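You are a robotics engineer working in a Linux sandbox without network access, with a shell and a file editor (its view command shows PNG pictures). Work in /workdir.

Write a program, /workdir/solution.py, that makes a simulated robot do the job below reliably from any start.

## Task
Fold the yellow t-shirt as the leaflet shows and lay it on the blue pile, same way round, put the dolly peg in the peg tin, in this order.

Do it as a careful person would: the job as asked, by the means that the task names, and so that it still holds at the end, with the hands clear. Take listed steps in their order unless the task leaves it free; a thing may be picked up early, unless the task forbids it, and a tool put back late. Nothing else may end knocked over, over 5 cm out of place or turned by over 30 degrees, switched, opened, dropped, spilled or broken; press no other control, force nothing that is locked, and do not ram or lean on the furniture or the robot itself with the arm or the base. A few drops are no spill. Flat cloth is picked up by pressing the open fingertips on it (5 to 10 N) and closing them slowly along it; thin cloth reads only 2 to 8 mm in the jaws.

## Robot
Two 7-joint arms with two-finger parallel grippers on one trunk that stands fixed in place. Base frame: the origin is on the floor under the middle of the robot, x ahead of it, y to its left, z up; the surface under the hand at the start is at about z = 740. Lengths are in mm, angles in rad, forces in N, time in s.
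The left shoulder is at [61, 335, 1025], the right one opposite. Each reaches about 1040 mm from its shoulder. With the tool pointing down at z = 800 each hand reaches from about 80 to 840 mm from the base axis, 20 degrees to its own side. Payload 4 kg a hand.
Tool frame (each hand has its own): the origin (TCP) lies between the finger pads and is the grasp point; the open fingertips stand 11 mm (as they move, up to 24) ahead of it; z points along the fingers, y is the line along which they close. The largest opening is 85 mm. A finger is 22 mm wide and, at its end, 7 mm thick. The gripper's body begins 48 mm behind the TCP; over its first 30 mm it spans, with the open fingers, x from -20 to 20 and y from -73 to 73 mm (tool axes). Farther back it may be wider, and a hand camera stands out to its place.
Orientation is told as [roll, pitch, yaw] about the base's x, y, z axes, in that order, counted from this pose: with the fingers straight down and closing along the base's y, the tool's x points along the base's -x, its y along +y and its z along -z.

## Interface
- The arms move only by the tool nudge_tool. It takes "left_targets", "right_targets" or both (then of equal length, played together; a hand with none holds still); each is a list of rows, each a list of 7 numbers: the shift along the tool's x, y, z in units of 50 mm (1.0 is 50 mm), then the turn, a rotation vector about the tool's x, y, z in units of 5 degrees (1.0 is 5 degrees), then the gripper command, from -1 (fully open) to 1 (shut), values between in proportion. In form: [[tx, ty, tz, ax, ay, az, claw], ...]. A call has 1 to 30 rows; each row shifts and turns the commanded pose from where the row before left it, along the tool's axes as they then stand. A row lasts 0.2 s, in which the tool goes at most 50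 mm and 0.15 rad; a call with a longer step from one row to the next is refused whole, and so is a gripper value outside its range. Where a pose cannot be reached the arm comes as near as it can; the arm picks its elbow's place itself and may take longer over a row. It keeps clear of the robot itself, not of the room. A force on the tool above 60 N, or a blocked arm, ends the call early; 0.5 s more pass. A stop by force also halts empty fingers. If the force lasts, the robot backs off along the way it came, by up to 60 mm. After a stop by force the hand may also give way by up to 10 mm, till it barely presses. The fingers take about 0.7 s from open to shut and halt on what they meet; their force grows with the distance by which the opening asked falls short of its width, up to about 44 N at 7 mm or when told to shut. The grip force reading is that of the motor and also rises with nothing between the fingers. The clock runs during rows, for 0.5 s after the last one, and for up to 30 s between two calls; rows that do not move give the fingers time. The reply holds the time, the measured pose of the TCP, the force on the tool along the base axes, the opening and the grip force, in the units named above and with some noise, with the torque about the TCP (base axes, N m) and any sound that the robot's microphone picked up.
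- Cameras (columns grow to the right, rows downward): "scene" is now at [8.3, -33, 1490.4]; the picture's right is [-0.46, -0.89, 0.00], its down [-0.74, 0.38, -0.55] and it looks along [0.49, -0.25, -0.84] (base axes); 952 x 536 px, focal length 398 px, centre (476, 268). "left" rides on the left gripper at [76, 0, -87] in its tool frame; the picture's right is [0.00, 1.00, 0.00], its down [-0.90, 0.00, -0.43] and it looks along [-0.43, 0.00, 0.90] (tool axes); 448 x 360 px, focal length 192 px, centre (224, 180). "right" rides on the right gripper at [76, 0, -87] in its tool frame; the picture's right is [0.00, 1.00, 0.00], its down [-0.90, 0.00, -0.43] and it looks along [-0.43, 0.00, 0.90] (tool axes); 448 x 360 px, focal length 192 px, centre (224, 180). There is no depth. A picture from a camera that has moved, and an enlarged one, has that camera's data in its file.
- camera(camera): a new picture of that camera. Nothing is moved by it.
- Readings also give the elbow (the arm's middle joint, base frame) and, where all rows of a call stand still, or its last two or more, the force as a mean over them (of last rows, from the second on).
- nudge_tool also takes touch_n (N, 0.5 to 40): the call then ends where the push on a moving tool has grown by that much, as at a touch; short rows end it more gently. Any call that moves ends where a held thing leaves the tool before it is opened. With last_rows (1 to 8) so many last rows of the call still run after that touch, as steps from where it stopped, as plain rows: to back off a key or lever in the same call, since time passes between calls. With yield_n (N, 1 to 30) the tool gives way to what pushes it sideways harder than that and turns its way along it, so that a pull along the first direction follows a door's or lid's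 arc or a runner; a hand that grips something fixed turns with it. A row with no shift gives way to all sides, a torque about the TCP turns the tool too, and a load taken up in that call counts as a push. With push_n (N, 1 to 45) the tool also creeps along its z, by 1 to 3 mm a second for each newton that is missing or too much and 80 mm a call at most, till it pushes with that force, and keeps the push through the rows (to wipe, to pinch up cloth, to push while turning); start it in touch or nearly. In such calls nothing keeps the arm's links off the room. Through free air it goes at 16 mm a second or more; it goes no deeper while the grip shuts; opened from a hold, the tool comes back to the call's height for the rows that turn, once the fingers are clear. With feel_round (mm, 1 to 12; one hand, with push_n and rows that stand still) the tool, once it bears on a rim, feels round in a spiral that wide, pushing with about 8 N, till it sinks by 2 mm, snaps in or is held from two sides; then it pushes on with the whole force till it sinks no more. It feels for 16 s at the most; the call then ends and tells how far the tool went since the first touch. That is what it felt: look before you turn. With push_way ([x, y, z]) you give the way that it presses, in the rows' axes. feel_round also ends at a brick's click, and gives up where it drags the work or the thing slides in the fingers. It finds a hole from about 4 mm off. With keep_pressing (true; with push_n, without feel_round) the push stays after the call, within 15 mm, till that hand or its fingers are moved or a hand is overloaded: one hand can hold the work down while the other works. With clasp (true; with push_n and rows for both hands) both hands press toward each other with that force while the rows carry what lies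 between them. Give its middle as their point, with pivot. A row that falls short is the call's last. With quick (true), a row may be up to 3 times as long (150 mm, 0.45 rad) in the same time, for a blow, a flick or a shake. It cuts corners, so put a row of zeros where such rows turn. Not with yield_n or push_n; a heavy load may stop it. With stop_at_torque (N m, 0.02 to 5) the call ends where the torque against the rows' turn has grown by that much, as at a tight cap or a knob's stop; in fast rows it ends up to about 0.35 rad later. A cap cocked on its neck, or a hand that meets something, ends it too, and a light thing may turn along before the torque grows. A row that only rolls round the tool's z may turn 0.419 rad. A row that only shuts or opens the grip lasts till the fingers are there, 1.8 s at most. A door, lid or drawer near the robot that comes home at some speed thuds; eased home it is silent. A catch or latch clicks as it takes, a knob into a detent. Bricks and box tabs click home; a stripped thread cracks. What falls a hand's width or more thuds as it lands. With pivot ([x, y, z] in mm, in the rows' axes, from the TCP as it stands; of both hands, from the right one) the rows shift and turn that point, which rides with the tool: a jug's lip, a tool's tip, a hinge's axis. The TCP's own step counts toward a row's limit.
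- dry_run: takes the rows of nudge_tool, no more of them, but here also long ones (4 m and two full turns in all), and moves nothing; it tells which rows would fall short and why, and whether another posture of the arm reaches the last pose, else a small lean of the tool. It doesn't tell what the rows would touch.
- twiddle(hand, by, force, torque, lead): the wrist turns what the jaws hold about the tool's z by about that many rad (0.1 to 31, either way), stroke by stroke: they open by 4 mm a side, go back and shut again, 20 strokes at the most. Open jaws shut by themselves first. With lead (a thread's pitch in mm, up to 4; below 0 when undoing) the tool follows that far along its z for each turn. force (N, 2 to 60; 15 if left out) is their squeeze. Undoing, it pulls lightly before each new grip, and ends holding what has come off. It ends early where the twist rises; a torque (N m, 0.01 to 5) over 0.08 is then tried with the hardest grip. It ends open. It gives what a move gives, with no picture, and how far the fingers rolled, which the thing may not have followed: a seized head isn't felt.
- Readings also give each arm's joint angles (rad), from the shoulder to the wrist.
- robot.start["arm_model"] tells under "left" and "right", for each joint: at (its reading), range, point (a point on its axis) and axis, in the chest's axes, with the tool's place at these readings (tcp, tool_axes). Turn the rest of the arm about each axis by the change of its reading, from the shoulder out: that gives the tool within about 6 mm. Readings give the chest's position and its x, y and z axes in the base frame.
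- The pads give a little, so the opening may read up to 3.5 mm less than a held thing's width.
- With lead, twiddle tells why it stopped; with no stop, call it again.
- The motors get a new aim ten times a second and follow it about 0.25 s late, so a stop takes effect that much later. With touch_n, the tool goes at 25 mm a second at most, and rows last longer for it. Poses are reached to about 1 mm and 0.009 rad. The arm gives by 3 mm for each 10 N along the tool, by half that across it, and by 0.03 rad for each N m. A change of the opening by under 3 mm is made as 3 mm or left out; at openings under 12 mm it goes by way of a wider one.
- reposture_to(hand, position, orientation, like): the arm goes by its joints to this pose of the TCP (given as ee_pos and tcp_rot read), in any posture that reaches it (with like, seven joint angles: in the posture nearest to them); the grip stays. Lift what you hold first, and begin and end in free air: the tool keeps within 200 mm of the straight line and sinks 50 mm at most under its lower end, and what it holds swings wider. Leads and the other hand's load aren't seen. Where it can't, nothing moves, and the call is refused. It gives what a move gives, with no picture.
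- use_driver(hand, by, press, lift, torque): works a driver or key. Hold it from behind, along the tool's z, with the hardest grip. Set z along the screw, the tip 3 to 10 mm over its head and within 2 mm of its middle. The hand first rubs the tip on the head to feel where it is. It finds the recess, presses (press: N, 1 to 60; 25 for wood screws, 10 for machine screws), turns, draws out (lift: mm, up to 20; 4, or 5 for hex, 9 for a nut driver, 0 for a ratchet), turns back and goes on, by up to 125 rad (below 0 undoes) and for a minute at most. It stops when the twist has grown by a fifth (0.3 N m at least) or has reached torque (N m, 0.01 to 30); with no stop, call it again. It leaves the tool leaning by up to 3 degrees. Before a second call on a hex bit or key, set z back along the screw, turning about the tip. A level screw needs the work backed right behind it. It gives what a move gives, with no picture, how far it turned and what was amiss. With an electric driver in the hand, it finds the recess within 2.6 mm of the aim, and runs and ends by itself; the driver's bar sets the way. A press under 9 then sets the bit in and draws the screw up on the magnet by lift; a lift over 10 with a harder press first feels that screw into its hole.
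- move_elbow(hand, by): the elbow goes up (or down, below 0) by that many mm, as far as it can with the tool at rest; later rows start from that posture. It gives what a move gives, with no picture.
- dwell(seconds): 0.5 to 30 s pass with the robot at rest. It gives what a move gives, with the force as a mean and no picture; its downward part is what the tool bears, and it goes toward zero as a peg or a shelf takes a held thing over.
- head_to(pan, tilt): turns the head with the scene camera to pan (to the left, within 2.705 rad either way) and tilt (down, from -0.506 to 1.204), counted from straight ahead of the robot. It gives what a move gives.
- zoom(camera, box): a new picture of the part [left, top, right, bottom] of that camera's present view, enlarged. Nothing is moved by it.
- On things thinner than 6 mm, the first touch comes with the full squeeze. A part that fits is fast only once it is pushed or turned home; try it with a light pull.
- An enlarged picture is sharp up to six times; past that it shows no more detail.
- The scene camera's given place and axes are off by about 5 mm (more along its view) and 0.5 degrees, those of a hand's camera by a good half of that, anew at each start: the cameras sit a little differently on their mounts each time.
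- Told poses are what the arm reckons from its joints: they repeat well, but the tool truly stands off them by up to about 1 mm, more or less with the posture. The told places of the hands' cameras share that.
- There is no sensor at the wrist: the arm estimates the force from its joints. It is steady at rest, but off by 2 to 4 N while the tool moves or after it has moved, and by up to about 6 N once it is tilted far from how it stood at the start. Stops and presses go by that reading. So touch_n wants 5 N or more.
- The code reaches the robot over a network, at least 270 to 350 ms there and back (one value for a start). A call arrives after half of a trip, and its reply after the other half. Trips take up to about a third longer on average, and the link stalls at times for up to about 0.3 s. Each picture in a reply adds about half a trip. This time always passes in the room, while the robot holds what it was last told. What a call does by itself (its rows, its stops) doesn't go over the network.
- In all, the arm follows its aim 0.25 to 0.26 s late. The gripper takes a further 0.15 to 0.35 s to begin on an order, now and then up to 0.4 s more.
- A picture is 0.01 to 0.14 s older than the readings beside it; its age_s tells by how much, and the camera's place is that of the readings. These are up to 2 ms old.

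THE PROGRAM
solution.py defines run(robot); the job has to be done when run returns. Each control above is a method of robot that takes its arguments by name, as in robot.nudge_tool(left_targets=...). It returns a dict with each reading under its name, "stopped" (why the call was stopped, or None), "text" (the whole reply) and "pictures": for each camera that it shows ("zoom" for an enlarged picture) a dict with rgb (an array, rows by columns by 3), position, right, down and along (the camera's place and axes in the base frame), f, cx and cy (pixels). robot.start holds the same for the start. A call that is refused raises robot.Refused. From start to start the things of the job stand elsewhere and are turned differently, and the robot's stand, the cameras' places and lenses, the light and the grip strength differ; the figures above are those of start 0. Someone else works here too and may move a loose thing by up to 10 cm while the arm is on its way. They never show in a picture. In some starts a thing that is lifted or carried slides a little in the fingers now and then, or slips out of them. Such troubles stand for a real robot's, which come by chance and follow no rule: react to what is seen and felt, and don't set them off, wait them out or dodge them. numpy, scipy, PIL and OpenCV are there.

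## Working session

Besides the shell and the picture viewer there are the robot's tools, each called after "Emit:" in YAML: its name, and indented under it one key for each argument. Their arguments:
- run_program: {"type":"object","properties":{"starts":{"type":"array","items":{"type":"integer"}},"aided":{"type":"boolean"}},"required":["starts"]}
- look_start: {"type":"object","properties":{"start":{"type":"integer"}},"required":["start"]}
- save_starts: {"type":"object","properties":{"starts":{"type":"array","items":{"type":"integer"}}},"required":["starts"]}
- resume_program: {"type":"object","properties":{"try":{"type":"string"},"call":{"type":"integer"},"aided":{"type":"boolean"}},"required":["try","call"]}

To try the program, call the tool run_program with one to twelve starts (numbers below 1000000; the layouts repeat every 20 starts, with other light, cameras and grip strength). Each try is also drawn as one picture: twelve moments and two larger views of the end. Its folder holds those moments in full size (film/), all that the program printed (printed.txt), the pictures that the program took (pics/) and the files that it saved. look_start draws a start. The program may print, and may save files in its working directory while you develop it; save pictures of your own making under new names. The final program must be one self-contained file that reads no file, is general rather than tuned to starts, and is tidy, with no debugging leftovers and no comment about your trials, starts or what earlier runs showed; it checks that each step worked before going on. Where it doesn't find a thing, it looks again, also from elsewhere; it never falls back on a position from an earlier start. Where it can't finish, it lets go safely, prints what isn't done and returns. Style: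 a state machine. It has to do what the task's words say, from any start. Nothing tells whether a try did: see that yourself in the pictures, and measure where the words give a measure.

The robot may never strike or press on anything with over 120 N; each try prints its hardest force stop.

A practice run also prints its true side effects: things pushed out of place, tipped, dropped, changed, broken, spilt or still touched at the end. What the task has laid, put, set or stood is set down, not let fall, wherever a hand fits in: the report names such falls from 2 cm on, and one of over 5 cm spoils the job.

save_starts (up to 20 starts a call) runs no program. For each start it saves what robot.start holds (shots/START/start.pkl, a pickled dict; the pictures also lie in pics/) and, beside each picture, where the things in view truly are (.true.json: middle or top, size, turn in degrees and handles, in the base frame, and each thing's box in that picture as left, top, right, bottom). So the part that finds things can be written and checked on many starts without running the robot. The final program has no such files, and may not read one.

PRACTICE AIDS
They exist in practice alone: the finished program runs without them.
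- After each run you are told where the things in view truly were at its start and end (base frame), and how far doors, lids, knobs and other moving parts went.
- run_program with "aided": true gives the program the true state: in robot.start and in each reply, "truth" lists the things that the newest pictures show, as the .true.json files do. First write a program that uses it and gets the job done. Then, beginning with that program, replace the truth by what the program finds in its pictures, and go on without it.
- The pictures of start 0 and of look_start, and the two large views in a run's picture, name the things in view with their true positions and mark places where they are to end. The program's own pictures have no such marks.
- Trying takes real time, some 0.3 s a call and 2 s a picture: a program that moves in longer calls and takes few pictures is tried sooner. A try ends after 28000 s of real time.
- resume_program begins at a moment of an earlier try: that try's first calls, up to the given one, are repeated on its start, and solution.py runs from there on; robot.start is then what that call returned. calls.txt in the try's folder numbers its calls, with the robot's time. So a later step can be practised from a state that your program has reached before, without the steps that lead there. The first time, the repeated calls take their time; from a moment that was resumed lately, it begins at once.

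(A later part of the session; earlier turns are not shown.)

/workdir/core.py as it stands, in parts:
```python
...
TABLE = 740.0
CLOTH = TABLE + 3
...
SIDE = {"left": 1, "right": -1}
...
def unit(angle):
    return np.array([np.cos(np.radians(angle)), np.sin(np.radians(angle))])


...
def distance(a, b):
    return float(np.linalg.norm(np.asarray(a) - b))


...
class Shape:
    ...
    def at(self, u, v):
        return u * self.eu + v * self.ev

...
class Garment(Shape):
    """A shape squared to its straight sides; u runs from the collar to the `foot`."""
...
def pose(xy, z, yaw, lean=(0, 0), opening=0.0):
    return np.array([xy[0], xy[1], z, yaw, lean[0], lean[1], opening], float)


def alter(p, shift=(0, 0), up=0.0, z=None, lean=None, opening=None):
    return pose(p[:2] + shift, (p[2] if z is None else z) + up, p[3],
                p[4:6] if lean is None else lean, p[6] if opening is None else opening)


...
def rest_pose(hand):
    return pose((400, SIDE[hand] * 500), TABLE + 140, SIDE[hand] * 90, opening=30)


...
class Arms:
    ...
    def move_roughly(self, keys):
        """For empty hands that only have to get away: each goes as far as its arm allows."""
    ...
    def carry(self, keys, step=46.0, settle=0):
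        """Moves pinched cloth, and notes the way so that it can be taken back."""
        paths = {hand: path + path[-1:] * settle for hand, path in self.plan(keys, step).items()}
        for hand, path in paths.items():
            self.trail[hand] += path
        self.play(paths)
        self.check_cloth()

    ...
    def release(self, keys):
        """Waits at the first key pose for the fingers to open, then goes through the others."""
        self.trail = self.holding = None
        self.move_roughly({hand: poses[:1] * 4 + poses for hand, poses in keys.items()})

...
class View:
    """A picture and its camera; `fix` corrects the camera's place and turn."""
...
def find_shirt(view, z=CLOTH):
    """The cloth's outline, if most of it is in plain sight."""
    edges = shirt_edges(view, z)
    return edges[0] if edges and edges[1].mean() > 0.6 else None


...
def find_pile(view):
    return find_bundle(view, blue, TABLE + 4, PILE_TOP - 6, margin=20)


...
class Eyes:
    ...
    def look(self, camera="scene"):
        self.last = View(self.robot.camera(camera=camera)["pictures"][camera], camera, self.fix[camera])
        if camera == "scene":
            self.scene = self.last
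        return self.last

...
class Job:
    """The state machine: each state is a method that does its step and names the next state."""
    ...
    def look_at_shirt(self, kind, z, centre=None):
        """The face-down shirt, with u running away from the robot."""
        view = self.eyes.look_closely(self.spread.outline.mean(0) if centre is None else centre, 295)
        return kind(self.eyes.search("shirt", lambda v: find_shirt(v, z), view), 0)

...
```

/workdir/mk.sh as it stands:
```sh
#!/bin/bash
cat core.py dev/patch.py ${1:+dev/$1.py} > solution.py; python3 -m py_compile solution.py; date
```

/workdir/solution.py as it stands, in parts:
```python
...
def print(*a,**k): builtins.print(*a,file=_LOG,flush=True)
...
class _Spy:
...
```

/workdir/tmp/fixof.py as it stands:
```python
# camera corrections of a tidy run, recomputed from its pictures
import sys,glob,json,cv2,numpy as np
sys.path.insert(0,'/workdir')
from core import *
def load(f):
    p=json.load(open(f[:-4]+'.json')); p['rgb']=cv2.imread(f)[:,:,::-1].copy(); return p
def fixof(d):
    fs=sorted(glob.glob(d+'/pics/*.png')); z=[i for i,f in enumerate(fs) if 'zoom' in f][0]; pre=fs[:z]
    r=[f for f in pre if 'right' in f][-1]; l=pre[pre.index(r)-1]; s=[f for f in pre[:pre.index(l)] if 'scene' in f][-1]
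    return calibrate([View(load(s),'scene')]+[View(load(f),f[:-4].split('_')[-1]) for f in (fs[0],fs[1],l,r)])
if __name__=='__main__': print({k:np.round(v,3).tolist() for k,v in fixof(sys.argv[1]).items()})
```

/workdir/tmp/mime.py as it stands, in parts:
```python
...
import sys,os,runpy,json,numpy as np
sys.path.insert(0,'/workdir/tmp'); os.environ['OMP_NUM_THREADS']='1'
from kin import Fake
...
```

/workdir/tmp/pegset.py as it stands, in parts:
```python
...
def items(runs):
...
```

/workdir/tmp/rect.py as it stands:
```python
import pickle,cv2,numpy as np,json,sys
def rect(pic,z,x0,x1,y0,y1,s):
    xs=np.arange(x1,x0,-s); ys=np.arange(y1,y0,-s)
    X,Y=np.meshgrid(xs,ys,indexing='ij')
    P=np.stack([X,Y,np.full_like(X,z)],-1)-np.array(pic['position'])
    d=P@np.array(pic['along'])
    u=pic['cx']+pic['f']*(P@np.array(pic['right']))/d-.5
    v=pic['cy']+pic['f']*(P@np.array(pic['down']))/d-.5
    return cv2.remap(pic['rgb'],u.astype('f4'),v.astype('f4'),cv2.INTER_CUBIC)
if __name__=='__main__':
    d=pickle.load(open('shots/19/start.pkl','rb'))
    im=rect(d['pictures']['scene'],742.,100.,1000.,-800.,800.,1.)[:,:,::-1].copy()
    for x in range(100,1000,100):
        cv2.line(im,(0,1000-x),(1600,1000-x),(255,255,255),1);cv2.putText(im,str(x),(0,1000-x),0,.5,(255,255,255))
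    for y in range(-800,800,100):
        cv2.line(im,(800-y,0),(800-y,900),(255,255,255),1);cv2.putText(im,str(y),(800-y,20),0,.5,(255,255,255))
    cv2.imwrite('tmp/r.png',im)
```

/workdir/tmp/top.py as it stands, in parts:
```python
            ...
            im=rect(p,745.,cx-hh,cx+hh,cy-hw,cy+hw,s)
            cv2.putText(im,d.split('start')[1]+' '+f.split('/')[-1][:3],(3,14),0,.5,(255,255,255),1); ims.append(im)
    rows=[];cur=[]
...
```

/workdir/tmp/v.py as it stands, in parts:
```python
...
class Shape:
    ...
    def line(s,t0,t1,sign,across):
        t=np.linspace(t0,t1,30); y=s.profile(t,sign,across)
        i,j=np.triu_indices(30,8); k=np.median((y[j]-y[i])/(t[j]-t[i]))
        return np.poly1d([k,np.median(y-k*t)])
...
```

```bash
cd /workdir && cat > dev/c2.py <<'E'
PL={}
def prep(robot):
    robot.start.setdefault('pictures',{})
    for h in SIDE: robot.start['pictures'].setdefault(h,dict(right=[1,0,0],down=[0,1,0],along=[0,0,1],position=[0,0,0],cx=0,cy=0))
    job=Job(_Spy(robot)); arms=job.arms
    mid=(arms.now['left'][:2]+arms.now['right'][:2])/2
    k=min(PL,key=lambda k:distance(PL[k]['mid'],mid)); P=PL[k]; print('CASE',k); job.eyes.fix['scene']=np.array(P['fix']); job.place=np.array(P['place'])
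    for h in SIDE: arms.now[h][6]=0
    arms.trail={h:[arms.now[h]] for h in SIDE}
    x,y=job.place; half=distance(arms.now["left"][:2], arms.now["right"][:2]) / 2 + VAR.get('stretch',6)
    def both(*keys):
        return {hand: [pose((x + ahead, y + left + side * half), TABLE + height, side * 90, (-pitch, -side * roll))
                       for ahead, left, height, pitch, roll in keys] for hand, side in SIDE.items()}
    return job,both,P
def run(robot):
    job,both,P=prep(robot); arms,eyes=job.arms,job.eyes
    def snap():
        for c in VAR.get('cams',()): eyes.look(c)
    swing = both((300, P['aside'], 300, 20, 5), *VAR.get('up',((350, 0, 435, 45, 5), (490, 0, 435, 60, 5))))
    arms.carry({hand: [alter(arms.now[hand], 25 * unit(P['ang']), up=50)] + swing[hand] for hand in SIDE}, step=42,settle=VAR.get('settle',0)); snap()
    for ks in VAR.get('down',[((445, 0, 385, 55, 5), (250, 0, 195, 35, 5), (85, 0, 35, 20, 2.5), (55, 0, 10, 20, 0))]):
        arms.carry(both(*ks),step=VAR.get('step',30)); snap()
    let_go = {hand: alter(p, opening=30) for hand, p in arms.now.items()}
    arms.release({hand: [p, alter(p, (-20, 0), up=25), alter(p, z=TABLE + 120)] for hand, p in let_go.items()})
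    arms.move_roughly({h:[alter(rest_pose(h),up=0)] for h in SIDE}); eyes.look(); job.look_at_shirt(Garment,CLOTH,job.place+(220,0))
E
cat > tmp/cases.py <<'E'
import sys,glob,json,cv2,numpy as np
sys.path.insert(0,'/workdir'); sys.path.insert(0,'/workdir/tmp')
from core import *
from fixof import *
PL={}
for d in sys.argv[1:]:
    fix=fixof('runs/'+d); fs=sorted(glob.glob(f'runs/{d}/pics/*.png')); z=[i for i,f in enumerate(fs) if 'zoom' in f][0]; pre=fs[:z]
    r=[f for f in pre if 'right' in f][-1]; s=[f for f in pre[:pre.index(r)] if 'scene' in f][-3]
    v=View(load(s),'scene',fix['scene']); sh=Garment(find_shirt(v),180)
    pile=next(p for p in (find_pile(View(load(f),'scene',fix['scene'])) for f in pre[::-1] if 'scene' in f) if p)
    hem=sh.at(sh.foot(sh.middle),sh.middle); place=[hem[0] + np.interp(hem[0], [190, 350], [25, -5]),max(0, pile.outline[:, 1].max() + np.ptp(sh.v)/2 + 16)]
    PL[d]=dict(fix=fix['scene'].round(3).tolist(),place=np.round(place,1).tolist(),aside=round(float(hem[1]-place[1])/2,1),ang=round(float(sh.angle),1),mid=sh.at(sh.foot(sh.middle)-385,sh.middle).round().tolist())
print('PL=',PL)
E
python3 tmp/cases.py 027_start8303 027_start301 027_start7317 025_start167 027_start6313 > dev/pl.txt; cat dev/pl.txt
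cat > v2.sh <<'E'
#!/bin/bash
./mk.sh $1 >/dev/null; cat dev/pl.txt >> solution.py; echo "VAR=$2" >> solution.py; python3 -m py_compile solution.py
E
chmod +x v2.sh; ./v2.sh c2 "dict(cams=CAMERAS,down=[((445,0,385,55,5),),((380,0,322,48,5),),((250,0,195,35,5),),((85, 0, 35, 20, 2.5), (55, 0, 10, 20, 0))])"
```

```text
PL= {'027_start8303': {'fix': [2.427, -9.351, 5.407, -0.725, -0.381, 0.297], 'place': [340.3, 0.0], 'aside': -13.2, 'ang': 179.3, 'mid': [729.0, -31.0]}, '027_start301': {'fix': [-1.616, 5.262, 2.571, 0.51, -0.34, -0.022], 'place': [254.2, 0.0], 'aside': 18.9, 'ang': 184.9, 'mid': [622.0, 71.0]}, '027_start7317': {'fix': [-1.092, 0.552, 4.683, 0.281, -0.317, 0.127], 'place': [212.2, 0.0], 'aside': 36.6, 'ang': 179.8, 'mid': [572.0, 71.0]}, '025_start167': {'fix': [2.739, -0.76, 5.352, 0.566, 0.372, 0.383], 'place': [302.7, 30.4], 'aside': 2.9, 'ang': 177.2, 'mid': [683.0, 18.0]}, '027_start6313': {'fix': [3.081, 5.341, 2.671, 0.054, -0.713, 0.284], 'place': [229.4, 65.2], 'aside': -11.8, 'ang': 185.1, 'mid': [591.0, 76.0]}}
```

Emit:
resume_program:
  try: "027_start8303"
  call: 13
  aided: true

```text
start 8303: the program ran to its end; ended at 59 s after 24 calls; force stops 0; side effects: none; picture: runs/029_start8303/film.png
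truly, at the start (base frame, mm): yellow t-shirt middle [578.0, -29.0, 742.0], its own corners (two of the hem, then the upper outer ends) [[349.0, 140.0, 742.0], [345.0, -193.0, 742.0], [690.0, -283.0, 743.0], [696.0, 222.0, 743.0]], the middle of its top edge [781.0, -32.0, 742.0], 100% lying open; dolly peg middle [383.0, 363.0, 748.0], turned -163.0 degrees; peg tin top [665.0, -500.0, 744.0], turned -90.0 degrees; folded blue t-shirt middle [459.0, -515.0, 771.0], turned -86.0 degrees; folded blue t-shirt middle [460.0, -509.0, 750.0], turned -88.0 degrees; peg tin middle [665.0, -500.0, 757.0], turned -90.0 degrees
truly, at the end (base frame, mm): yellow t-shirt middle [526.0, -9.0, 743.0], its own corners (two of the hem, then the upper outer ends) [[745.0, 162.0, 742.0], [736.0, -149.0, 741.0], [431.0, -255.0, 752.0], [416.0, 231.0, 752.0]], the middle of its top edge [333.0, -18.0, 742.0], 98% lying open; dolly peg middle [383.0, 363.0, 748.0], turned -163.0 degrees; peg tin top [665.0, -500.0, 744.0], turned -90.0 degrees; folded blue t-shirt middle [459.0, -515.0, 771.0], turned -86.0 degrees; folded blue t-shirt middle [460.0, -509.0, 750.0], turned -88.0 degrees; peg tin middle [665.0, -500.0, 757.0], turned -90.0 degrees
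```

```bash
cd /workdir && grep "TRUTH {'name': 'yellow\|^[a-z]" runs/029_start8303/log.txt | sed 's/TRUTH.*own_corners/own/' | cut -c1-170 | uniq; python3 - <<'E'
import cv2,glob,numpy as np
fs=sorted(glob.glob('runs/029_start8303/pics/*.png')); fs=[f for f in fs if 'zoom' not in f and '/000' not in f]
print([f[-13:] for f in fs]); fs=fs[-16:-1]
ims=[cv2.imread(f) for f in fs]; ims=[cv2.resize(i[0:402,200:700],(448,360)) if i.shape[1]>900 else i for i in ims]
cv2.imwrite('tmp/a.png',cv2.resize(np.hstack([np.vstack(ims[i:i+3]) for i in range(0,15,3)]),None,fx=.85,fy=.85))
E
```

```text
carry t=34.8 real=187 
own': [[770.0, 155.0, 815.0], [771.0, -146.0, 815.0], [865.0, -223.0, 1125.0], [856.0, 236.0, 1126.0]], 'lies_open': 0.18, 'neck': [813.0, 1.0, 1206.0]}
own': [[811.0, 153.0, 809.0], [803.0, -145.0, 810.0], [858.0, -236.0, 1129.0], [856.0, 240.0, 1130.0]], 'lies_open': 0.15, 'neck': [813.0, 1.0, 1206.0]}
own': [[794.0, 152.0, 811.0], [791.0, -144.0, 812.0], [859.0, -236.0, 1130.0], [856.0, 239.0, 1129.0]], 'lies_open': 0.15, 'neck': [813.0, 1.0, 1206.0]}
carry t=37.8 real=219 
own': [[740.0, 152.0, 763.0], [738.0, -145.0, 763.0], [814.0, -233.0, 1077.0], [808.0, 237.0, 1078.0]], 'lies_open': 0.15, 'neck': [770.0, 0.0, 1158.0]}
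own': [[765.0, 153.0, 760.0], [759.0, -146.0, 761.0], [812.0, -239.0, 1081.0], [808.0, 241.0, 1082.0]], 'lies_open': 0.15, 'neck': [770.0, 0.0, 1157.0]}
own': [[738.0, 152.0, 763.0], [736.0, -145.0, 763.0], [814.0, -234.0, 1078.0], [809.0, 238.0, 1079.0]], 'lies_open': 0.15, 'neck': [770.0, 0.0, 1158.0]}
carry t=41.1 real=244 
own': [[761.0, 160.0, 742.0], [745.0, -144.0, 743.0], [747.0, -234.0, 1014.0], [742.0, 241.0, 1019.0]], 'lies_open': 0.21, 'neck': [708.0, 0.0, 1097.0]}
own': [[761.0, 160.0, 742.0], [745.0, -144.0, 743.0], [747.0, -236.0, 1017.0], [742.0, 242.0, 1019.0]], 'lies_open': 0.21, 'neck': [709.0, 0.0, 1097.0]}
own': [[761.0, 160.0, 742.0], [745.0, -144.0, 743.0], [748.0, -235.0, 1017.0], [742.0, 242.0, 1020.0]], 'lies_open': 0.21, 'neck': [709.0, 0.0, 1097.0]}
carry t=45.0 real=272 
own': [[768.0, 161.0, 742.0], [744.0, -144.0, 742.0], [618.0, -233.0, 889.0], [611.0, 244.0, 896.0]], 'lies_open': 0.47, 'neck': [587.0, 0.0, 972.0]}
own': [[768.0, 161.0, 742.0], [744.0, -144.0, 742.0], [617.0, -233.0, 888.0], [612.0, 244.0, 896.0]], 'lies_open': 0.47, 'neck': [588.0, 0.0, 972.0]}
own': [[768.0, 161.0, 742.0], [744.0, -144.0, 742.0], [619.0, -234.0, 890.0], [612.0, 243.0, 895.0]], 'lies_open': 0.47, 'neck': [588.0, 0.0, 972.0]}
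carry t=49.5 real=305 
own': [[752.0, 163.0, 742.0], [735.0, -149.0, 742.0], [435.0, -248.0, 754.0], [435.0, 250.0, 754.0]], 'lies_open': 0.91, 'neck': [382.0, -1.0, 784.0]}
own': [[752.0, 163.0, 742.0], [735.0, -149.0, 742.0], [435.0, -248.0, 754.0], [435.0, 250.0, 754.0]], 'lies_open': 0.91, 'neck': [380.0, -1.0, 784.0]}
own': [[752.0, 163.0, 742.0], [735.0, -149.0, 742.0], [435.0, -248.0, 754.0], [435.0, 250.0, 754.0]], 'lies_open': 0.91, 'neck': [381.0, -1.0, 785.0]}
move_roughly<release<_rel t=53.6 real=337 
move_roughly t=57.3 real=341 
own': [[745.0, 162.0, 742.0], [736.0, -149.0, 741.0], [431.0, -255.0, 752.0], [416.0, 231.0, 752.0]], 'lies_open': 0.98, 'neck': [333.0, -18.0, 742.0]}
['020_scene.png', '/021_left.png', '022_right.png', '024_scene.png', '/025_left.png', '026_right.png', '028_scene.png', '/029_left.png', '030_right.png', '032_scene.png', '/033_left.png', '034_right.png', '036_scene.png', '/037_left.png', '038_right.png', '042_scene.png']
```

View /workdir/tmp/a.png

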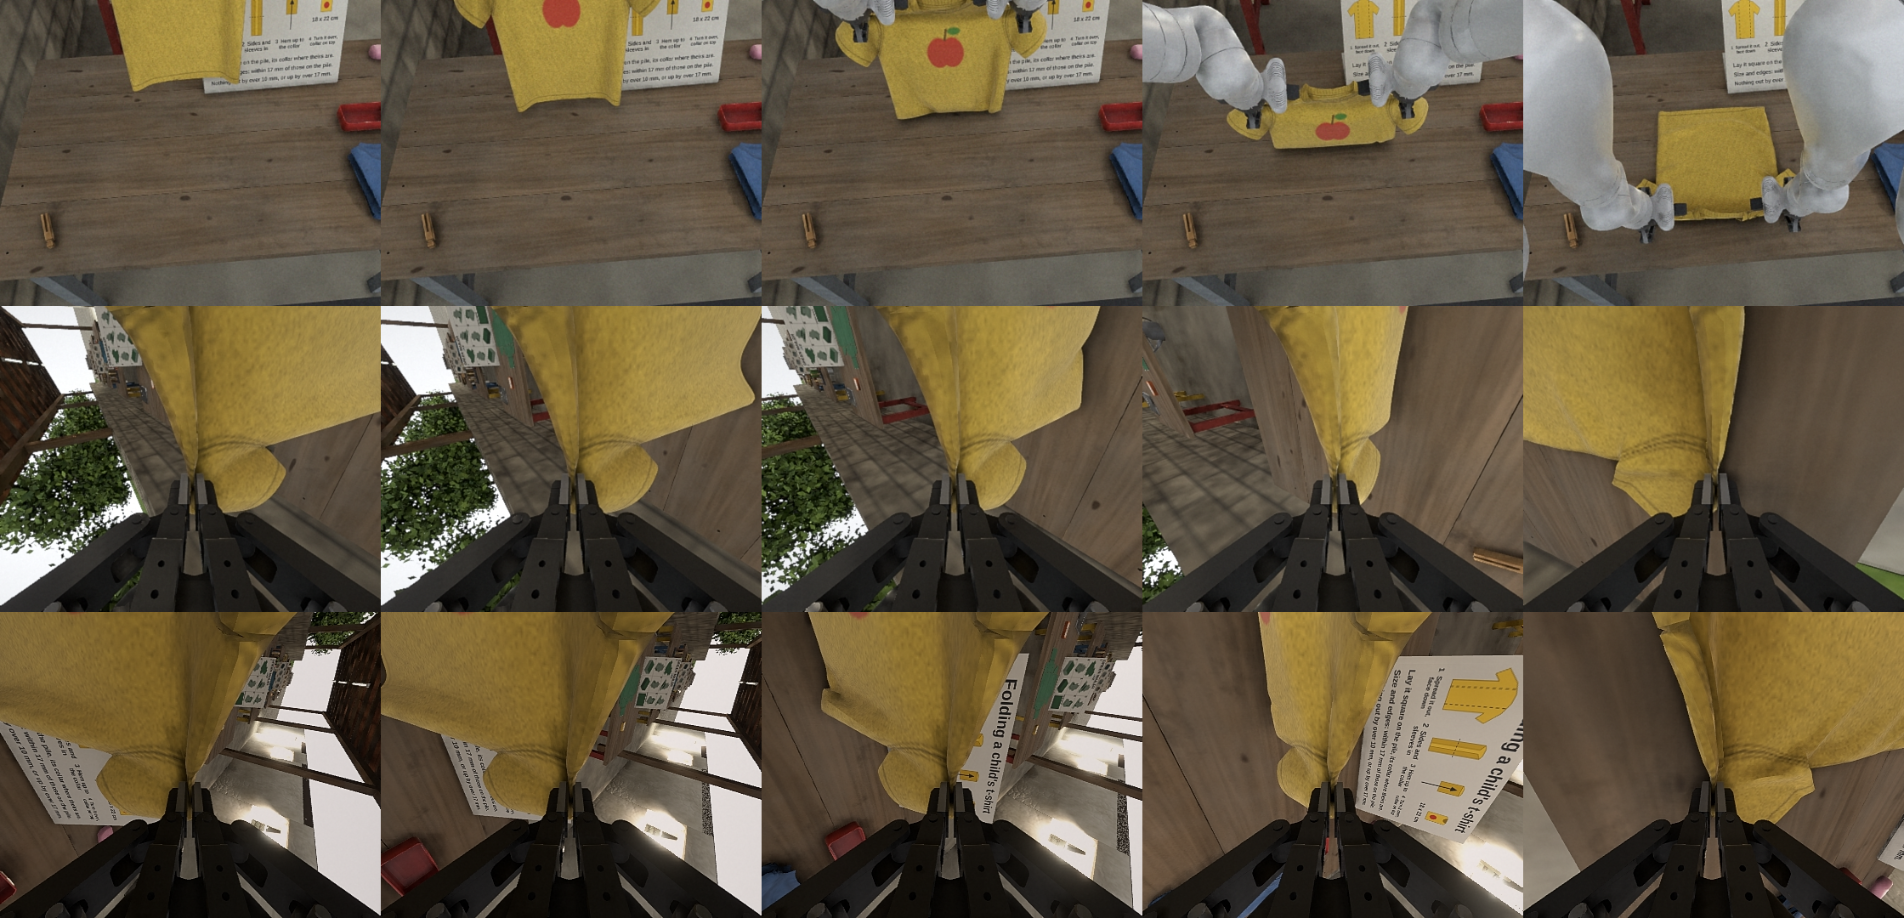

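```bash
cd /workdir && python3 - <<'E'
import json,numpy as np,glob,sys,cv2
sys.path.insert(0,'tmp')
for k in range(20):
    T=json.load(open(f'shots/{k}/pics/000_scene.true.json'))['things']
    sh=[t for t in T if t['name']=='yellow t-shirt' and 'centre' in t][0]; hem=np.mean(sh['own_corners'][:2],0)
    place=hem[0]+np.interp(hem[0],[190,350],[25,-5])
    L=[t for t in T if t['name']=='leaflet' and 'centre' in t]
    print(k,'place %.0f'%place,[(round(t['centre'][0]-place),t['centre'][1],t.get('size'),t.get('yaw')) for t in L])
print(L)
from rect import rect
ims=[]
for d,n in(('027_start301','005'),('027_start1304','005'),('027_start11307','005'),('027_start2306','005')):
    f=f'runs/{d}/pics/{n}_scene'; p=json.load(open(f+'.json')); p['rgb']=cv2.imread(f+'.png')
    im=rect(p,740.,550.,950.,-300.,150.,1.)
    for x in range(600,950,50): cv2.line(im,(0,950-x),(449,950-x),(0,0,255),1); cv2.putText(im,str(x),(0,950-x),0,.4,(0,0,255))
    ims.append(im)
cv2.imwrite('tmp/a.png',np.hstack(ims))
E
```

```text
0 place 313 []
1 place 256 [(549, -50.0, [420.0, 193.0, 265.0], -93.0)]
2 place 226 [(584, -109.0, [420.0, 193.0, 265.0], -86.0)]
3 place 343 []
4 place 240 [(569, -106.0, [420.0, 193.0, 265.0], -96.0)]
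5 place 306 [(543, -171.0, [420.0, 193.0, 265.0], -94.0)]
6 place 254 [(565, -48.0, [420.0, 193.0, 265.0], -90.0)]
7 place 304 [(557, -151.0, [420.0, 193.0, 265.0], -86.0)]
8 place 229 [(582, 17.0, [420.0, 193.0, 265.0], -89.0)]
9 place 265 [(604, -146.0, [420.0, 193.0, 265.0], -86.0)]
10 place 315 []
11 place 326 []
12 place 227 [(581, -13.0, [420.0, 193.0, 265.0], -89.0)]
13 place 231 [(588, 61.0, [420.0, 193.0, 265.0], -89.0)]
14 place 320 []
15 place 252 [(564, -55.0, [420.0, 193.0, 265.0], -91.0)]
16 place 245 [(557, -50.0, [420.0, 193.0, 265.0], -89.0)]
17 place 214 [(610, 8.0, [420.0, 193.0, 265.0], -88.0)]
18 place 277 [(602, 7.0, [420.0, 193.0, 265.0], -90.0)]
19 place 265 [(597, 52.0, [420.0, 193.0, 265.0], -90.0)]
[{'name': 'leaflet', 'centre': [862.0, 52.0, 873.0], 'size': [420.0, 193.0, 265.0], 'yaw': -90.0, 'tilt': 0, 'foot_top_z': [740.0, 1005.0], 'box': [440, 0, 649, 125]}]
```

View /workdir/tmp/a.png

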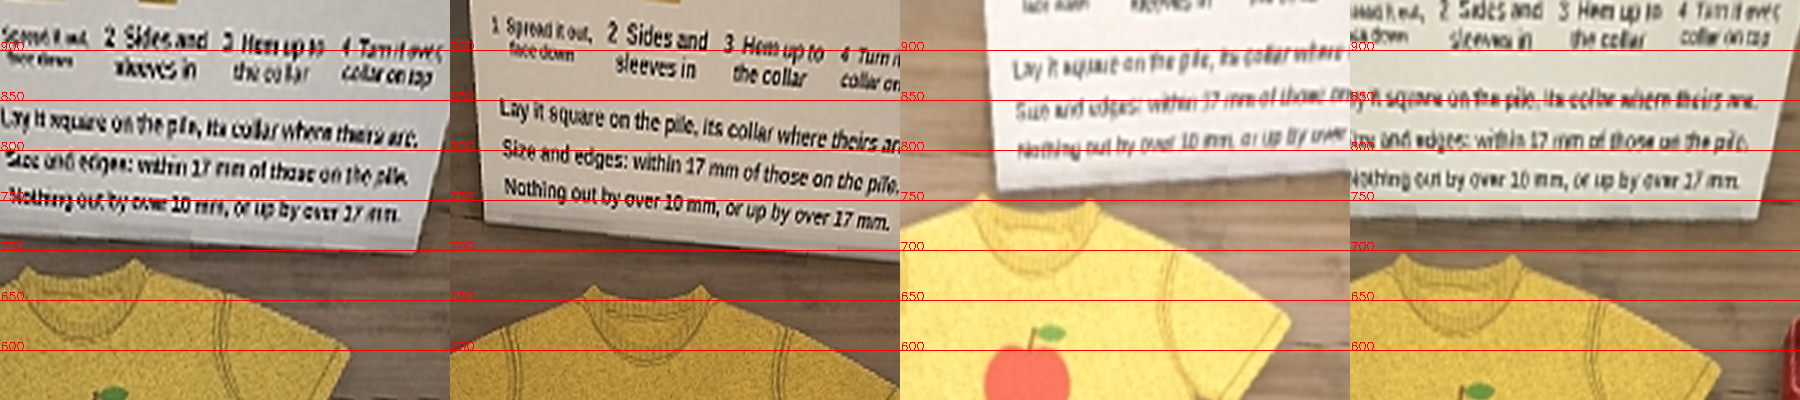

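```bash
cd /workdir && ./v2.sh c2 "dict()"; grep -n "nudge\|camera" runs/025_start167/calls.txt | head -12 | tr '\n' ';'
```

```text
4:4 7.9 s camera;5:5 8.9 s camera;6:6 9.6 s camera;7:7 13.0 s nudge_tool;8:8 13.4 s camera;9:9 13.9 s camera;10:10 14.4 s camera;11:11 16.8 s nudge_tool;12:12 24.9 s nudge_tool;13:13 26.4 s nudge_tool;14:14 30.5 s nudge_tool;15:15 36.1 s nudge_tool;
```

Emit:
resume_program:
  try: "027_start8303"
  call: 13
  aided: true

```text
start 8303: the program ran to its end; ended at 48 s after 6 calls; force stops 0; side effects: none; picture: runs/030_start8303/film.png
truly, at the start (base frame, mm): yellow t-shirt middle [578.0, -29.0, 742.0], its own corners (two of the hem, then the upper outer ends) [[349.0, 140.0, 742.0], [345.0, -193.0, 742.0], [690.0, -283.0, 743.0], [696.0, 222.0, 743.0]], the middle of its top edge [781.0, -32.0, 742.0], 100% lying open; dolly peg middle [383.0, 363.0, 748.0], turned -163.0 degrees; peg tin top [665.0, -500.0, 744.0], turned -90.0 degrees; folded blue t-shirt middle [459.0, -515.0, 771.0], turned -86.0 degrees; folded blue t-shirt middle [460.0, -509.0, 750.0], turned -88.0 degrees; peg tin middle [665.0, -500.0, 757.0], turned -90.0 degrees
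truly, at the end (base frame, mm): yellow t-shirt middle [527.0, -8.0, 744.0], its own corners (two of the hem, then the upper outer ends) [[746.0, 150.0, 742.0], [716.0, -137.0, 749.0], [436.0, -253.0, 752.0], [419.0, 229.0, 753.0]], the middle of its top edge [364.0, -23.0, 764.0], 92% lying open; dolly peg middle [383.0, 363.0, 748.0], turned -163.0 degrees; peg tin top [665.0, -500.0, 744.0], turned -90.0 degrees; folded blue t-shirt middle [459.0, -515.0, 771.0], turned -86.0 degrees; folded blue t-shirt middle [460.0, -509.0, 750.0], turned -88.0 degrees; peg tin middle [665.0, -500.0, 757.0], turned -90.0 degrees
```

Emit:
resume_program:
  try: "027_start301"
  call: 13
  aided: true

```text
start 301: the program ran to its end; ended at 47 s after 6 calls; force stops 0; side effects: none; picture: runs/031_start301/film.png
truly, at the start (base frame, mm): yellow t-shirt middle [472.0, 58.0, 742.0], its own corners (two of the hem, then the upper outer ends) [[228.0, 205.0, 742.0], [255.0, -127.0, 742.0], [607.0, -184.0, 743.0], [565.0, 319.0, 743.0]], the middle of its top edge [674.0, 75.0, 742.0], 100% lying open; dolly peg middle [427.0, 313.0, 748.0], turned -19.0 degrees; peg tin top [565.0, -400.0, 744.0], turned -90.0 degrees; peg tin middle [565.0, -400.0, 757.0], turned -90.0 degrees; folded blue t-shirt middle [383.0, -426.0, 771.0], turned -89.0 degrees; leaflet middle [805.0, -50.0, 873.0], turned -93.0 degrees; folded blue t-shirt middle [382.0, -423.0, 750.0], turned -92.0 degrees
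truly, at the end (base frame, mm): yellow t-shirt middle [441.0, -15.0, 743.0], its own corners (two of the hem, then the upper outer ends) [[664.0, 148.0, 742.0], [662.0, -158.0, 742.0], [342.0, -257.0, 753.0], [328.0, 227.0, 747.0]], the middle of its top edge [247.0, -20.0, 742.0], 98% lying open; dolly peg middle [427.0, 313.0, 748.0], turned -19.0 degrees; peg tin top [565.0, -400.0, 744.0], turned -90.0 degrees; folded blue t-shirt middle [383.0, -426.0, 771.0], turned -89.0 degrees; folded blue t-shirt middle [382.0, -423.0, 750.0], turned -92.0 degrees; peg tin middle [565.0, -400.0, 757.0], turned -90.0 degrees
```

Emit:
resume_program:
  try: "027_start7317"
  call: 13
  aided: true

```text
start 7317: the program ran to its end; ended at 46 s after 6 calls; force stops 0; side effects: none; picture: runs/032_start7317/film.png
truly, at the start (base frame, mm): yellow t-shirt middle [420.0, 73.0, 742.0], its own corners (two of the hem, then the upper outer ends) [[189.0, 240.0, 742.0], [188.0, -93.0, 742.0], [534.0, -180.0, 743.0], [536.0, 325.0, 743.0]], the middle of its top edge [623.0, 72.0, 742.0], 100% lying open; dolly peg middle [327.0, 361.0, 748.0], turned 110.0 degrees; peg tin top [565.0, -350.0, 744.0], turned -90.0 degrees; peg tin middle [565.0, -350.0, 757.0], turned -90.0 degrees; folded blue t-shirt middle [352.0, -393.0, 771.0], turned -94.0 degrees; leaflet middle [824.0, 8.0, 873.0], turned -88.0 degrees; folded blue t-shirt middle [350.0, -394.0, 750.0], turned -97.0 degrees
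truly, at the end (base frame, mm): yellow t-shirt middle [405.0, -1.0, 743.0], its own corners (two of the hem, then the upper outer ends) [[638.0, 152.0, 742.0], [618.0, -170.0, 752.0], [287.0, -241.0, 751.0], [328.0, 209.0, 741.0]], the middle of its top edge [214.0, 9.0, 742.0], 98% lying open; dolly peg middle [327.0, 361.0, 748.0], turned 110.0 degrees; peg tin top [565.0, -350.0, 744.0], turned -90.0 degrees; folded blue t-shirt middle [352.0, -393.0, 771.0], turned -94.0 degrees; folded blue t-shirt middle [350.0, -394.0, 750.0], turned -97.0 degrees; peg tin middle [565.0, -350.0, 757.0], turned -90.0 degrees
```

```bash
cd /workdir && ./v2.sh c2 "dict(down=[((445,0,374,55,5),(385,0,348,50,5),(250,0,195,35,5),(85, 0, 35, 20, 2.5), (55, 0, 10, 20, 0))])"
```

```text
(no output)
```

Emit:
resume_program:
  try: "027_start8303"
  call: 13
  aided: true

```text
start 8303: the program ran to its end; ended at 48 s after 6 calls; force stops 0; side effects: none; picture: runs/033_start8303/film.png
truly, at the start (base frame, mm): yellow t-shirt middle [578.0, -29.0, 742.0], its own corners (two of the hem, then the upper outer ends) [[349.0, 140.0, 742.0], [345.0, -193.0, 742.0], [690.0, -283.0, 743.0], [696.0, 222.0, 743.0]], the middle of its top edge [781.0, -32.0, 742.0], 100% lying open; dolly peg middle [383.0, 363.0, 748.0], turned -163.0 degrees; peg tin top [665.0, -500.0, 744.0], turned -90.0 degrees; folded blue t-shirt middle [459.0, -515.0, 771.0], turned -86.0 degrees; folded blue t-shirt middle [460.0, -509.0, 750.0], turned -88.0 degrees; peg tin middle [665.0, -500.0, 757.0], turned -90.0 degrees
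truly, at the end (base frame, mm): yellow t-shirt middle [527.0, -9.0, 744.0], its own corners (two of the hem, then the upper outer ends) [[719.0, 136.0, 742.0], [717.0, -137.0, 743.0], [435.0, -254.0, 751.0], [419.0, 228.0, 753.0]], the middle of its top edge [365.0, -23.0, 764.0], 92% lying open; dolly peg middle [383.0, 363.0, 748.0], turned -163.0 degrees; peg tin top [665.0, -500.0, 744.0], turned -90.0 degrees; folded blue t-shirt middle [459.0, -515.0, 771.0], turned -86.0 degrees; folded blue t-shirt middle [460.0, -509.0, 750.0], turned -88.0 degrees; peg tin middle [665.0, -500.0, 757.0], turned -90.0 degrees
```

Emit:
resume_program:
  try: "027_start301"
  call: 13
  aided: true

```text
start 301: the program ran to its end; ended at 47 s after 6 calls; force stops 0; side effects: none; picture: runs/034_start301/film.png
truly, at the start (base frame, mm): yellow t-shirt middle [472.0, 58.0, 742.0], its own corners (two of the hem, then the upper outer ends) [[228.0, 205.0, 742.0], [255.0, -127.0, 742.0], [607.0, -184.0, 743.0], [565.0, 319.0, 743.0]], the middle of its top edge [674.0, 75.0, 742.0], 100% lying open; dolly peg middle [427.0, 313.0, 748.0], turned -19.0 degrees; peg tin top [565.0, -400.0, 744.0], turned -90.0 degrees; peg tin middle [565.0, -400.0, 757.0], turned -90.0 degrees; folded blue t-shirt middle [383.0, -426.0, 771.0], turned -89.0 degrees; leaflet middle [805.0, -50.0, 873.0], turned -93.0 degrees; folded blue t-shirt middle [382.0, -423.0, 750.0], turned -92.0 degrees
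truly, at the end (base frame, mm): yellow t-shirt middle [442.0, -15.0, 743.0], its own corners (two of the hem, then the upper outer ends) [[666.0, 151.0, 742.0], [664.0, -162.0, 742.0], [340.0, -256.0, 753.0], [330.0, 229.0, 746.0]], the middle of its top edge [248.0, -20.0, 742.0], 98% lying open; dolly peg middle [427.0, 313.0, 748.0], turned -19.0 degrees; peg tin top [565.0, -400.0, 744.0], turned -90.0 degrees; folded blue t-shirt middle [383.0, -426.0, 771.0], turned -89.0 degrees; folded blue t-shirt middle [382.0, -423.0, 750.0], turned -92.0 degrees; peg tin middle [565.0, -400.0, 757.0], turned -90.0 degrees
```

Emit:
resume_program:
  try: "027_start7317"
  call: 13
  aided: true

```text
start 7317: the program ran to its end; ended at 45 s after 6 calls; force stops 0; side effects: none; picture: runs/035_start7317/film.png
truly, at the start (base frame, mm): yellow t-shirt middle [420.0, 73.0, 742.0], its own corners (two of the hem, then the upper outer ends) [[189.0, 240.0, 742.0], [188.0, -93.0, 742.0], [534.0, -180.0, 743.0], [536.0, 325.0, 743.0]], the middle of its top edge [623.0, 72.0, 742.0], 100% lying open; dolly peg middle [327.0, 361.0, 748.0], turned 110.0 degrees; peg tin top [565.0, -350.0, 744.0], turned -90.0 degrees; peg tin middle [565.0, -350.0, 757.0], turned -90.0 degrees; folded blue t-shirt middle [352.0, -393.0, 771.0], turned -94.0 degrees; leaflet middle [824.0, 8.0, 873.0], turned -88.0 degrees; folded blue t-shirt middle [350.0, -394.0, 750.0], turned -97.0 degrees
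truly, at the end (base frame, mm): yellow t-shirt middle [405.0, -2.0, 743.0], its own corners (two of the hem, then the upper outer ends) [[639.0, 151.0, 742.0], [623.0, -166.0, 742.0], [288.0, -243.0, 752.0], [328.0, 217.0, 741.0]], the middle of its top edge [214.0, 7.0, 742.0], 99% lying open; dolly peg middle [327.0, 361.0, 748.0], turned 110.0 degrees; peg tin top [565.0, -350.0, 744.0], turned -90.0 degrees; folded blue t-shirt middle [352.0, -393.0, 771.0], turned -94.0 degrees; folded blue t-shirt middle [350.0, -394.0, 750.0], turned -97.0 degrees; peg tin middle [565.0, -350.0, 757.0], turned -90.0 degrees
```

```bash
cd /workdir && sed -i "s/cv2.putText(im,d.split('start')\[1\]/cv2.putText(im,d[5:8]+' '+d.split('start')[1]/" tmp/top.py; python3 tmp/top.py '03[0-5]' 1900 1.7 i=-1
```

```text
(no output)
```

View /workdir/tmp/a.png

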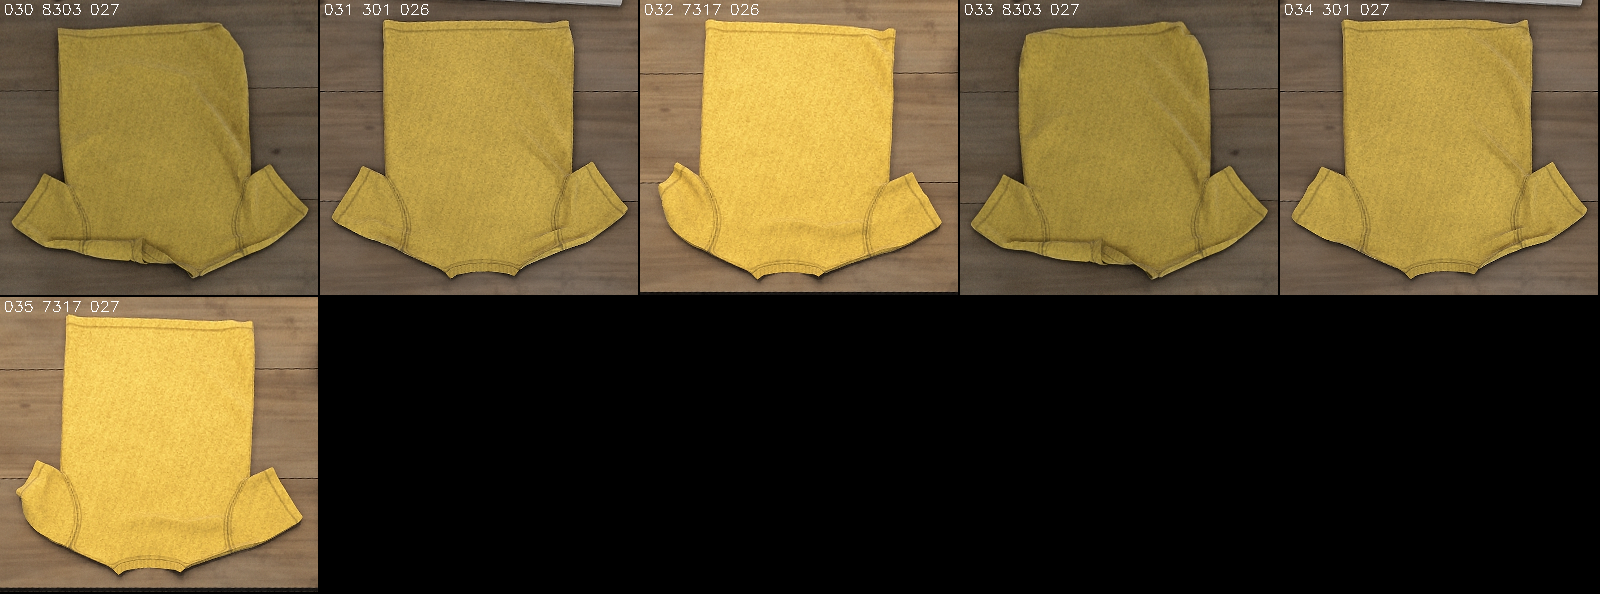

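```bash
cd /workdir && ./v2.sh c2 "dict(stretch=16)"; grep -A2 "^carry" runs/030*/log.txt | cut -c1-130
```

```text
carry t=34.8 real=70 
    l [ 830.3  163.3 1175.    90.   -60.    -5.     0. ] tip[ 831.   162.9 1173.9] F[-1.3, -0.8, -3.6] w3.5 g23.4 j[0.44, 0.52, 0.
    r [ 830.3 -163.3 1175.   -90.   -60.     5.     0. ] tip[ 831.6 -161.5 1174.5] F[0.2, 1.9, 1.7] w3.2 g24.7 j[0.44, 0.52, 0.1, 
carry t=40.2 real=112 
    l [395.3 163.3 750.   90.  -20.    0.    0. ] tip[395.8 163.4 750.5] F[-1.1, -3.2, -0.4] w3.2 g22.7 j[1.06, 0.65, 0.58, 2.43, 
    r [ 395.3 -163.3  750.   -90.   -20.     0.     0. ] tip[ 396.3 -163.5  750.5] F[1.3, 2.7, 2.6] w3.2 g24.7 j[1.09, 0.65, 0.61,
```

Emit:
resume_program:
  try: "027_start8303"
  call: 13
  aided: true

```text
start 8303: the program ran to its end; ended at 48 s after 6 calls; force stops 0; side effects: none; picture: runs/036_start8303/film.png
truly, at the start (base frame, mm): yellow t-shirt middle [578.0, -29.0, 742.0], its own corners (two of the hem, then the upper outer ends) [[349.0, 140.0, 742.0], [345.0, -193.0, 742.0], [690.0, -283.0, 743.0], [696.0, 222.0, 743.0]], the middle of its top edge [781.0, -32.0, 742.0], 100% lying open; dolly peg middle [383.0, 363.0, 748.0], turned -163.0 degrees; peg tin top [665.0, -500.0, 744.0], turned -90.0 degrees; folded blue t-shirt middle [459.0, -515.0, 771.0], turned -86.0 degrees; folded blue t-shirt middle [460.0, -509.0, 750.0], turned -88.0 degrees; peg tin middle [665.0, -500.0, 757.0], turned -90.0 degrees
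truly, at the end (base frame, mm): yellow t-shirt middle [524.0, -18.0, 744.0], its own corners (two of the hem, then the upper outer ends) [[733.0, 149.0, 742.0], [711.0, -135.0, 746.0], [436.0, -265.0, 753.0], [414.0, 213.0, 751.0]], the middle of its top edge [372.0, -39.0, 765.0], 91% lying open; dolly peg middle [383.0, 363.0, 748.0], turned -163.0 degrees; peg tin top [665.0, -500.0, 744.0], turned -90.0 degrees; folded blue t-shirt middle [459.0, -515.0, 771.0], turned -86.0 degrees; folded blue t-shirt middle [460.0, -509.0, 750.0], turned -88.0 degrees; peg tin middle [665.0, -500.0, 757.0], turned -90.0 degrees
```

Emit:
resume_program:
  try: "027_start7317"
  call: 13
  aided: true

```text
start 7317: the program crashed; ended at 31 s after 1 calls; force stops 0; side effects: picker tee is still touched; picture: runs/037_start7317/film.png
truly, at the start (base frame, mm): yellow t-shirt middle [420.0, 73.0, 742.0], its own corners (two of the hem, then the upper outer ends) [[189.0, 240.0, 742.0], [188.0, -93.0, 742.0], [534.0, -180.0, 743.0], [536.0, 325.0, 743.0]], the middle of its top edge [623.0, 72.0, 742.0], 100% lying open; dolly peg middle [327.0, 361.0, 748.0], turned 110.0 degrees; peg tin top [565.0, -350.0, 744.0], turned -90.0 degrees; peg tin middle [565.0, -350.0, 757.0], turned -90.0 degrees; folded blue t-shirt middle [352.0, -393.0, 771.0], turned -94.0 degrees; leaflet middle [824.0, 8.0, 873.0], turned -88.0 degrees; folded blue t-shirt middle [350.0, -394.0, 750.0], turned -97.0 degrees
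truly, at the end (base frame, mm): yellow t-shirt middle [479.0, -55.0, 818.0], its own corners (two of the hem, then the upper outer ends) [[355.0, 126.0, 744.0], [293.0, -202.0, 742.0], [567.0, -150.0, 959.0], [596.0, 101.0, 748.0]], the middle of its top edge [561.0, -96.0, 885.0], 52% lying open; dolly peg middle [327.0, 361.0, 748.0], turned 110.0 degrees; peg tin top [565.0, -350.0, 744.0], turned -90.0 degrees; peg tin middle [565.0, -350.0, 757.0], turned -90.0 degrees; leaflet middle [824.0, 8.0, 873.0], turned -88.0 degrees; folded blue t-shirt middle [352.0, -393.0, 771.0], turned -94.0 degrees; folded blue t-shirt middle [350.0, -394.0, 750.0], turned -97.0 degrees
Traceback (most recent call last):
  File "solution.py", line 1279, in run
    arms.carry({hand: [alter(arms.now[hand], 25 * unit(P['ang']), up=50)] + swing[hand] for hand in SIDE}, step=42,settle=VAR.get('settle',0)); snap()
    ~~~~~~~~~~^^^^^^^^^^^^^^^^^^^^^^^^^^^^^^^^^^^^^^^^^^^^^^^^^^^^^^^^^^^^^^^^^^^^^^^^^^^^^^^^^^^^^^^^^^^^^^^^^^^^^^^^^^^^^^^^^^^^^^^^^^^^^^^^
  File "solution.py", line 416, in carry
    self.play(paths)
    ~~~~~~~~~^^^^^^^
  File "solution.py", line 345, in play
    raise Trouble(why) if self.reading["stopped"] else FellShort(why)
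<run_path>.Trouble: stopped in row 8 (left hand): the held thing left the tool; the commanded pose is now the measured one
```

```bash
cd /workdir && ./v2.sh c2 "dict(stretch=26)"
```

```text
(no output)
```

Emit:
resume_program:
  try: "027_start8303"
  call: 13
  aided: true

```text
start 8303: the program crashed; ended at 41 s after 3 calls; force stops 1, the hardest at 60 N; side effects: picker tee is still touched; picture: runs/038_start8303/film.png
truly, at the start (base frame, mm): yellow t-shirt middle [578.0, -29.0, 742.0], its own corners (two of the hem, then the upper outer ends) [[349.0, 140.0, 742.0], [345.0, -193.0, 742.0], [690.0, -283.0, 743.0], [696.0, 222.0, 743.0]], the middle of its top edge [781.0, -32.0, 742.0], 100% lying open; dolly peg middle [383.0, 363.0, 748.0], turned -163.0 degrees; peg tin top [665.0, -500.0, 744.0], turned -90.0 degrees; folded blue t-shirt middle [459.0, -515.0, 771.0], turned -86.0 degrees; folded blue t-shirt middle [460.0, -509.0, 750.0], turned -88.0 degrees; peg tin middle [665.0, -500.0, 757.0], turned -90.0 degrees
truly, at the end (base frame, mm): yellow t-shirt middle [518.0, -33.0, 745.0], its own corners (two of the hem, then the upper outer ends) [[723.0, 144.0, 742.0], [716.0, -150.0, 753.0], [440.0, -275.0, 752.0], [389.0, 172.0, 752.0]], the middle of its top edge [388.0, -75.0, 759.0], 86% lying open; dolly peg middle [383.0, 363.0, 748.0], turned -163.0 degrees; folded blue t-shirt middle [460.0, -509.0, 750.0], turned -88.0 degrees; folded blue t-shirt middle [459.0, -515.0, 771.0], turned -86.0 degrees; peg tin middle [665.0, -500.0, 757.0], turned -90.0 degrees
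Traceback (most recent call last):
  File "solution.py", line 1283, in run
    arms.release({hand: [p, alter(p, (-20, 0), up=25), alter(p, z=TABLE + 120)] for hand, p in let_go.items()})
    ~~~~~~~~~~~~^^^^^^^^^^^^^^^^^^^^^^^^^^^^^^^^^^^^^^^^^^^^^^^^^^^^^^^^^^^^^^^^^^^^^^^^^^^^^^^^^^^^^^^^^^^^^^^
  File "solution.py", line 1251, in _rel
    look('before'); _rel0(s,keys); look('after')
                    ~~~~~^^^^^^^^
  File "solution.py", line 428, in release
    self.move_roughly({hand: poses[:1] * 4 + poses for hand, poses in keys.items()})
    ~~~~~~~~~~~~~~~~~^^^^^^^^^^^^^^^^^^^^^^^^^^^^^^^^^^^^^^^^^^^^^^^^^^^^^^^^^^^^^^^
  File "solution.py", line 373, in move_roughly
    self.move(keys)
    ~~~~~~~~~^^^^^^
  File "solution.py", line 368, in move
    self.play(self.plan(keys, step))
    ~~~~~~~~~^^^^^^^^^^^^^^^^^^^^^^^
  File "solution.py", line 345, in play
    raise Trouble(why) if self.reading["stopped"] else FellShort(why)
<run_path>.Trouble: stopped in row 2 (left hand): the force on the tool passed its limit at 60 N (the readings are from after the stop); the commanded pose is now the measured one
```

Emit:
resume_program:
  try: "027_start7317"
  call: 13
  aided: true

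```text
start 7317: the program crashed; ended at 31 s after 1 calls; force stops 0; side effects: picker tee is still touched; picture: runs/039_start7317/film.png
truly, at the start (base frame, mm): yellow t-shirt middle [420.0, 73.0, 742.0], its own corners (two of the hem, then the upper outer ends) [[189.0, 240.0, 742.0], [188.0, -93.0, 742.0], [534.0, -180.0, 743.0], [536.0, 325.0, 743.0]], the middle of its top edge [623.0, 72.0, 742.0], 100% lying open; dolly peg middle [327.0, 361.0, 748.0], turned 110.0 degrees; peg tin top [565.0, -350.0, 744.0], turned -90.0 degrees; peg tin middle [565.0, -350.0, 757.0], turned -90.0 degrees; folded blue t-shirt middle [352.0, -393.0, 771.0], turned -94.0 degrees; leaflet middle [824.0, 8.0, 873.0], turned -88.0 degrees; folded blue t-shirt middle [350.0, -394.0, 750.0], turned -97.0 degrees
truly, at the end (base frame, mm): yellow t-shirt middle [473.0, -31.0, 800.0], its own corners (two of the hem, then the upper outer ends) [[318.0, 161.0, 743.0], [257.0, -166.0, 743.0], [571.0, -168.0, 918.0], [618.0, 127.0, 753.0]], the middle of its top edge [571.0, -89.0, 846.0], 65% lying open; dolly peg middle [327.0, 361.0, 748.0], turned 110.0 degrees; peg tin top [565.0, -350.0, 744.0], turned -90.0 degrees; peg tin middle [565.0, -350.0, 757.0], turned -90.0 degrees; leaflet middle [824.0, 8.0, 873.0], turned -88.0 degrees; folded blue t-shirt middle [352.0, -393.0, 771.0], turned -94.0 degrees; folded blue t-shirt middle [350.0, -394.0, 750.0], turned -97.0 degrees
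Traceback (most recent call last):
  File "solution.py", line 1279, in run
    arms.carry({hand: [alter(arms.now[hand], 25 * unit(P['ang']), up=50)] + swing[hand] for hand in SIDE}, step=42,settle=VAR.get('settle',0)); snap()
    ~~~~~~~~~~^^^^^^^^^^^^^^^^^^^^^^^^^^^^^^^^^^^^^^^^^^^^^^^^^^^^^^^^^^^^^^^^^^^^^^^^^^^^^^^^^^^^^^^^^^^^^^^^^^^^^^^^^^^^^^^^^^^^^^^^^^^^^^^^
  File "solution.py", line 416, in carry
    self.play(paths)
    ~~~~~~~~~^^^^^^^
  File "solution.py", line 345, in play
    raise Trouble(why) if self.reading["stopped"] else FellShort(why)
<run_path>.Trouble: stopped in row 7 (left hand): the held thing left the tool; the commanded pose is now the measured one
```

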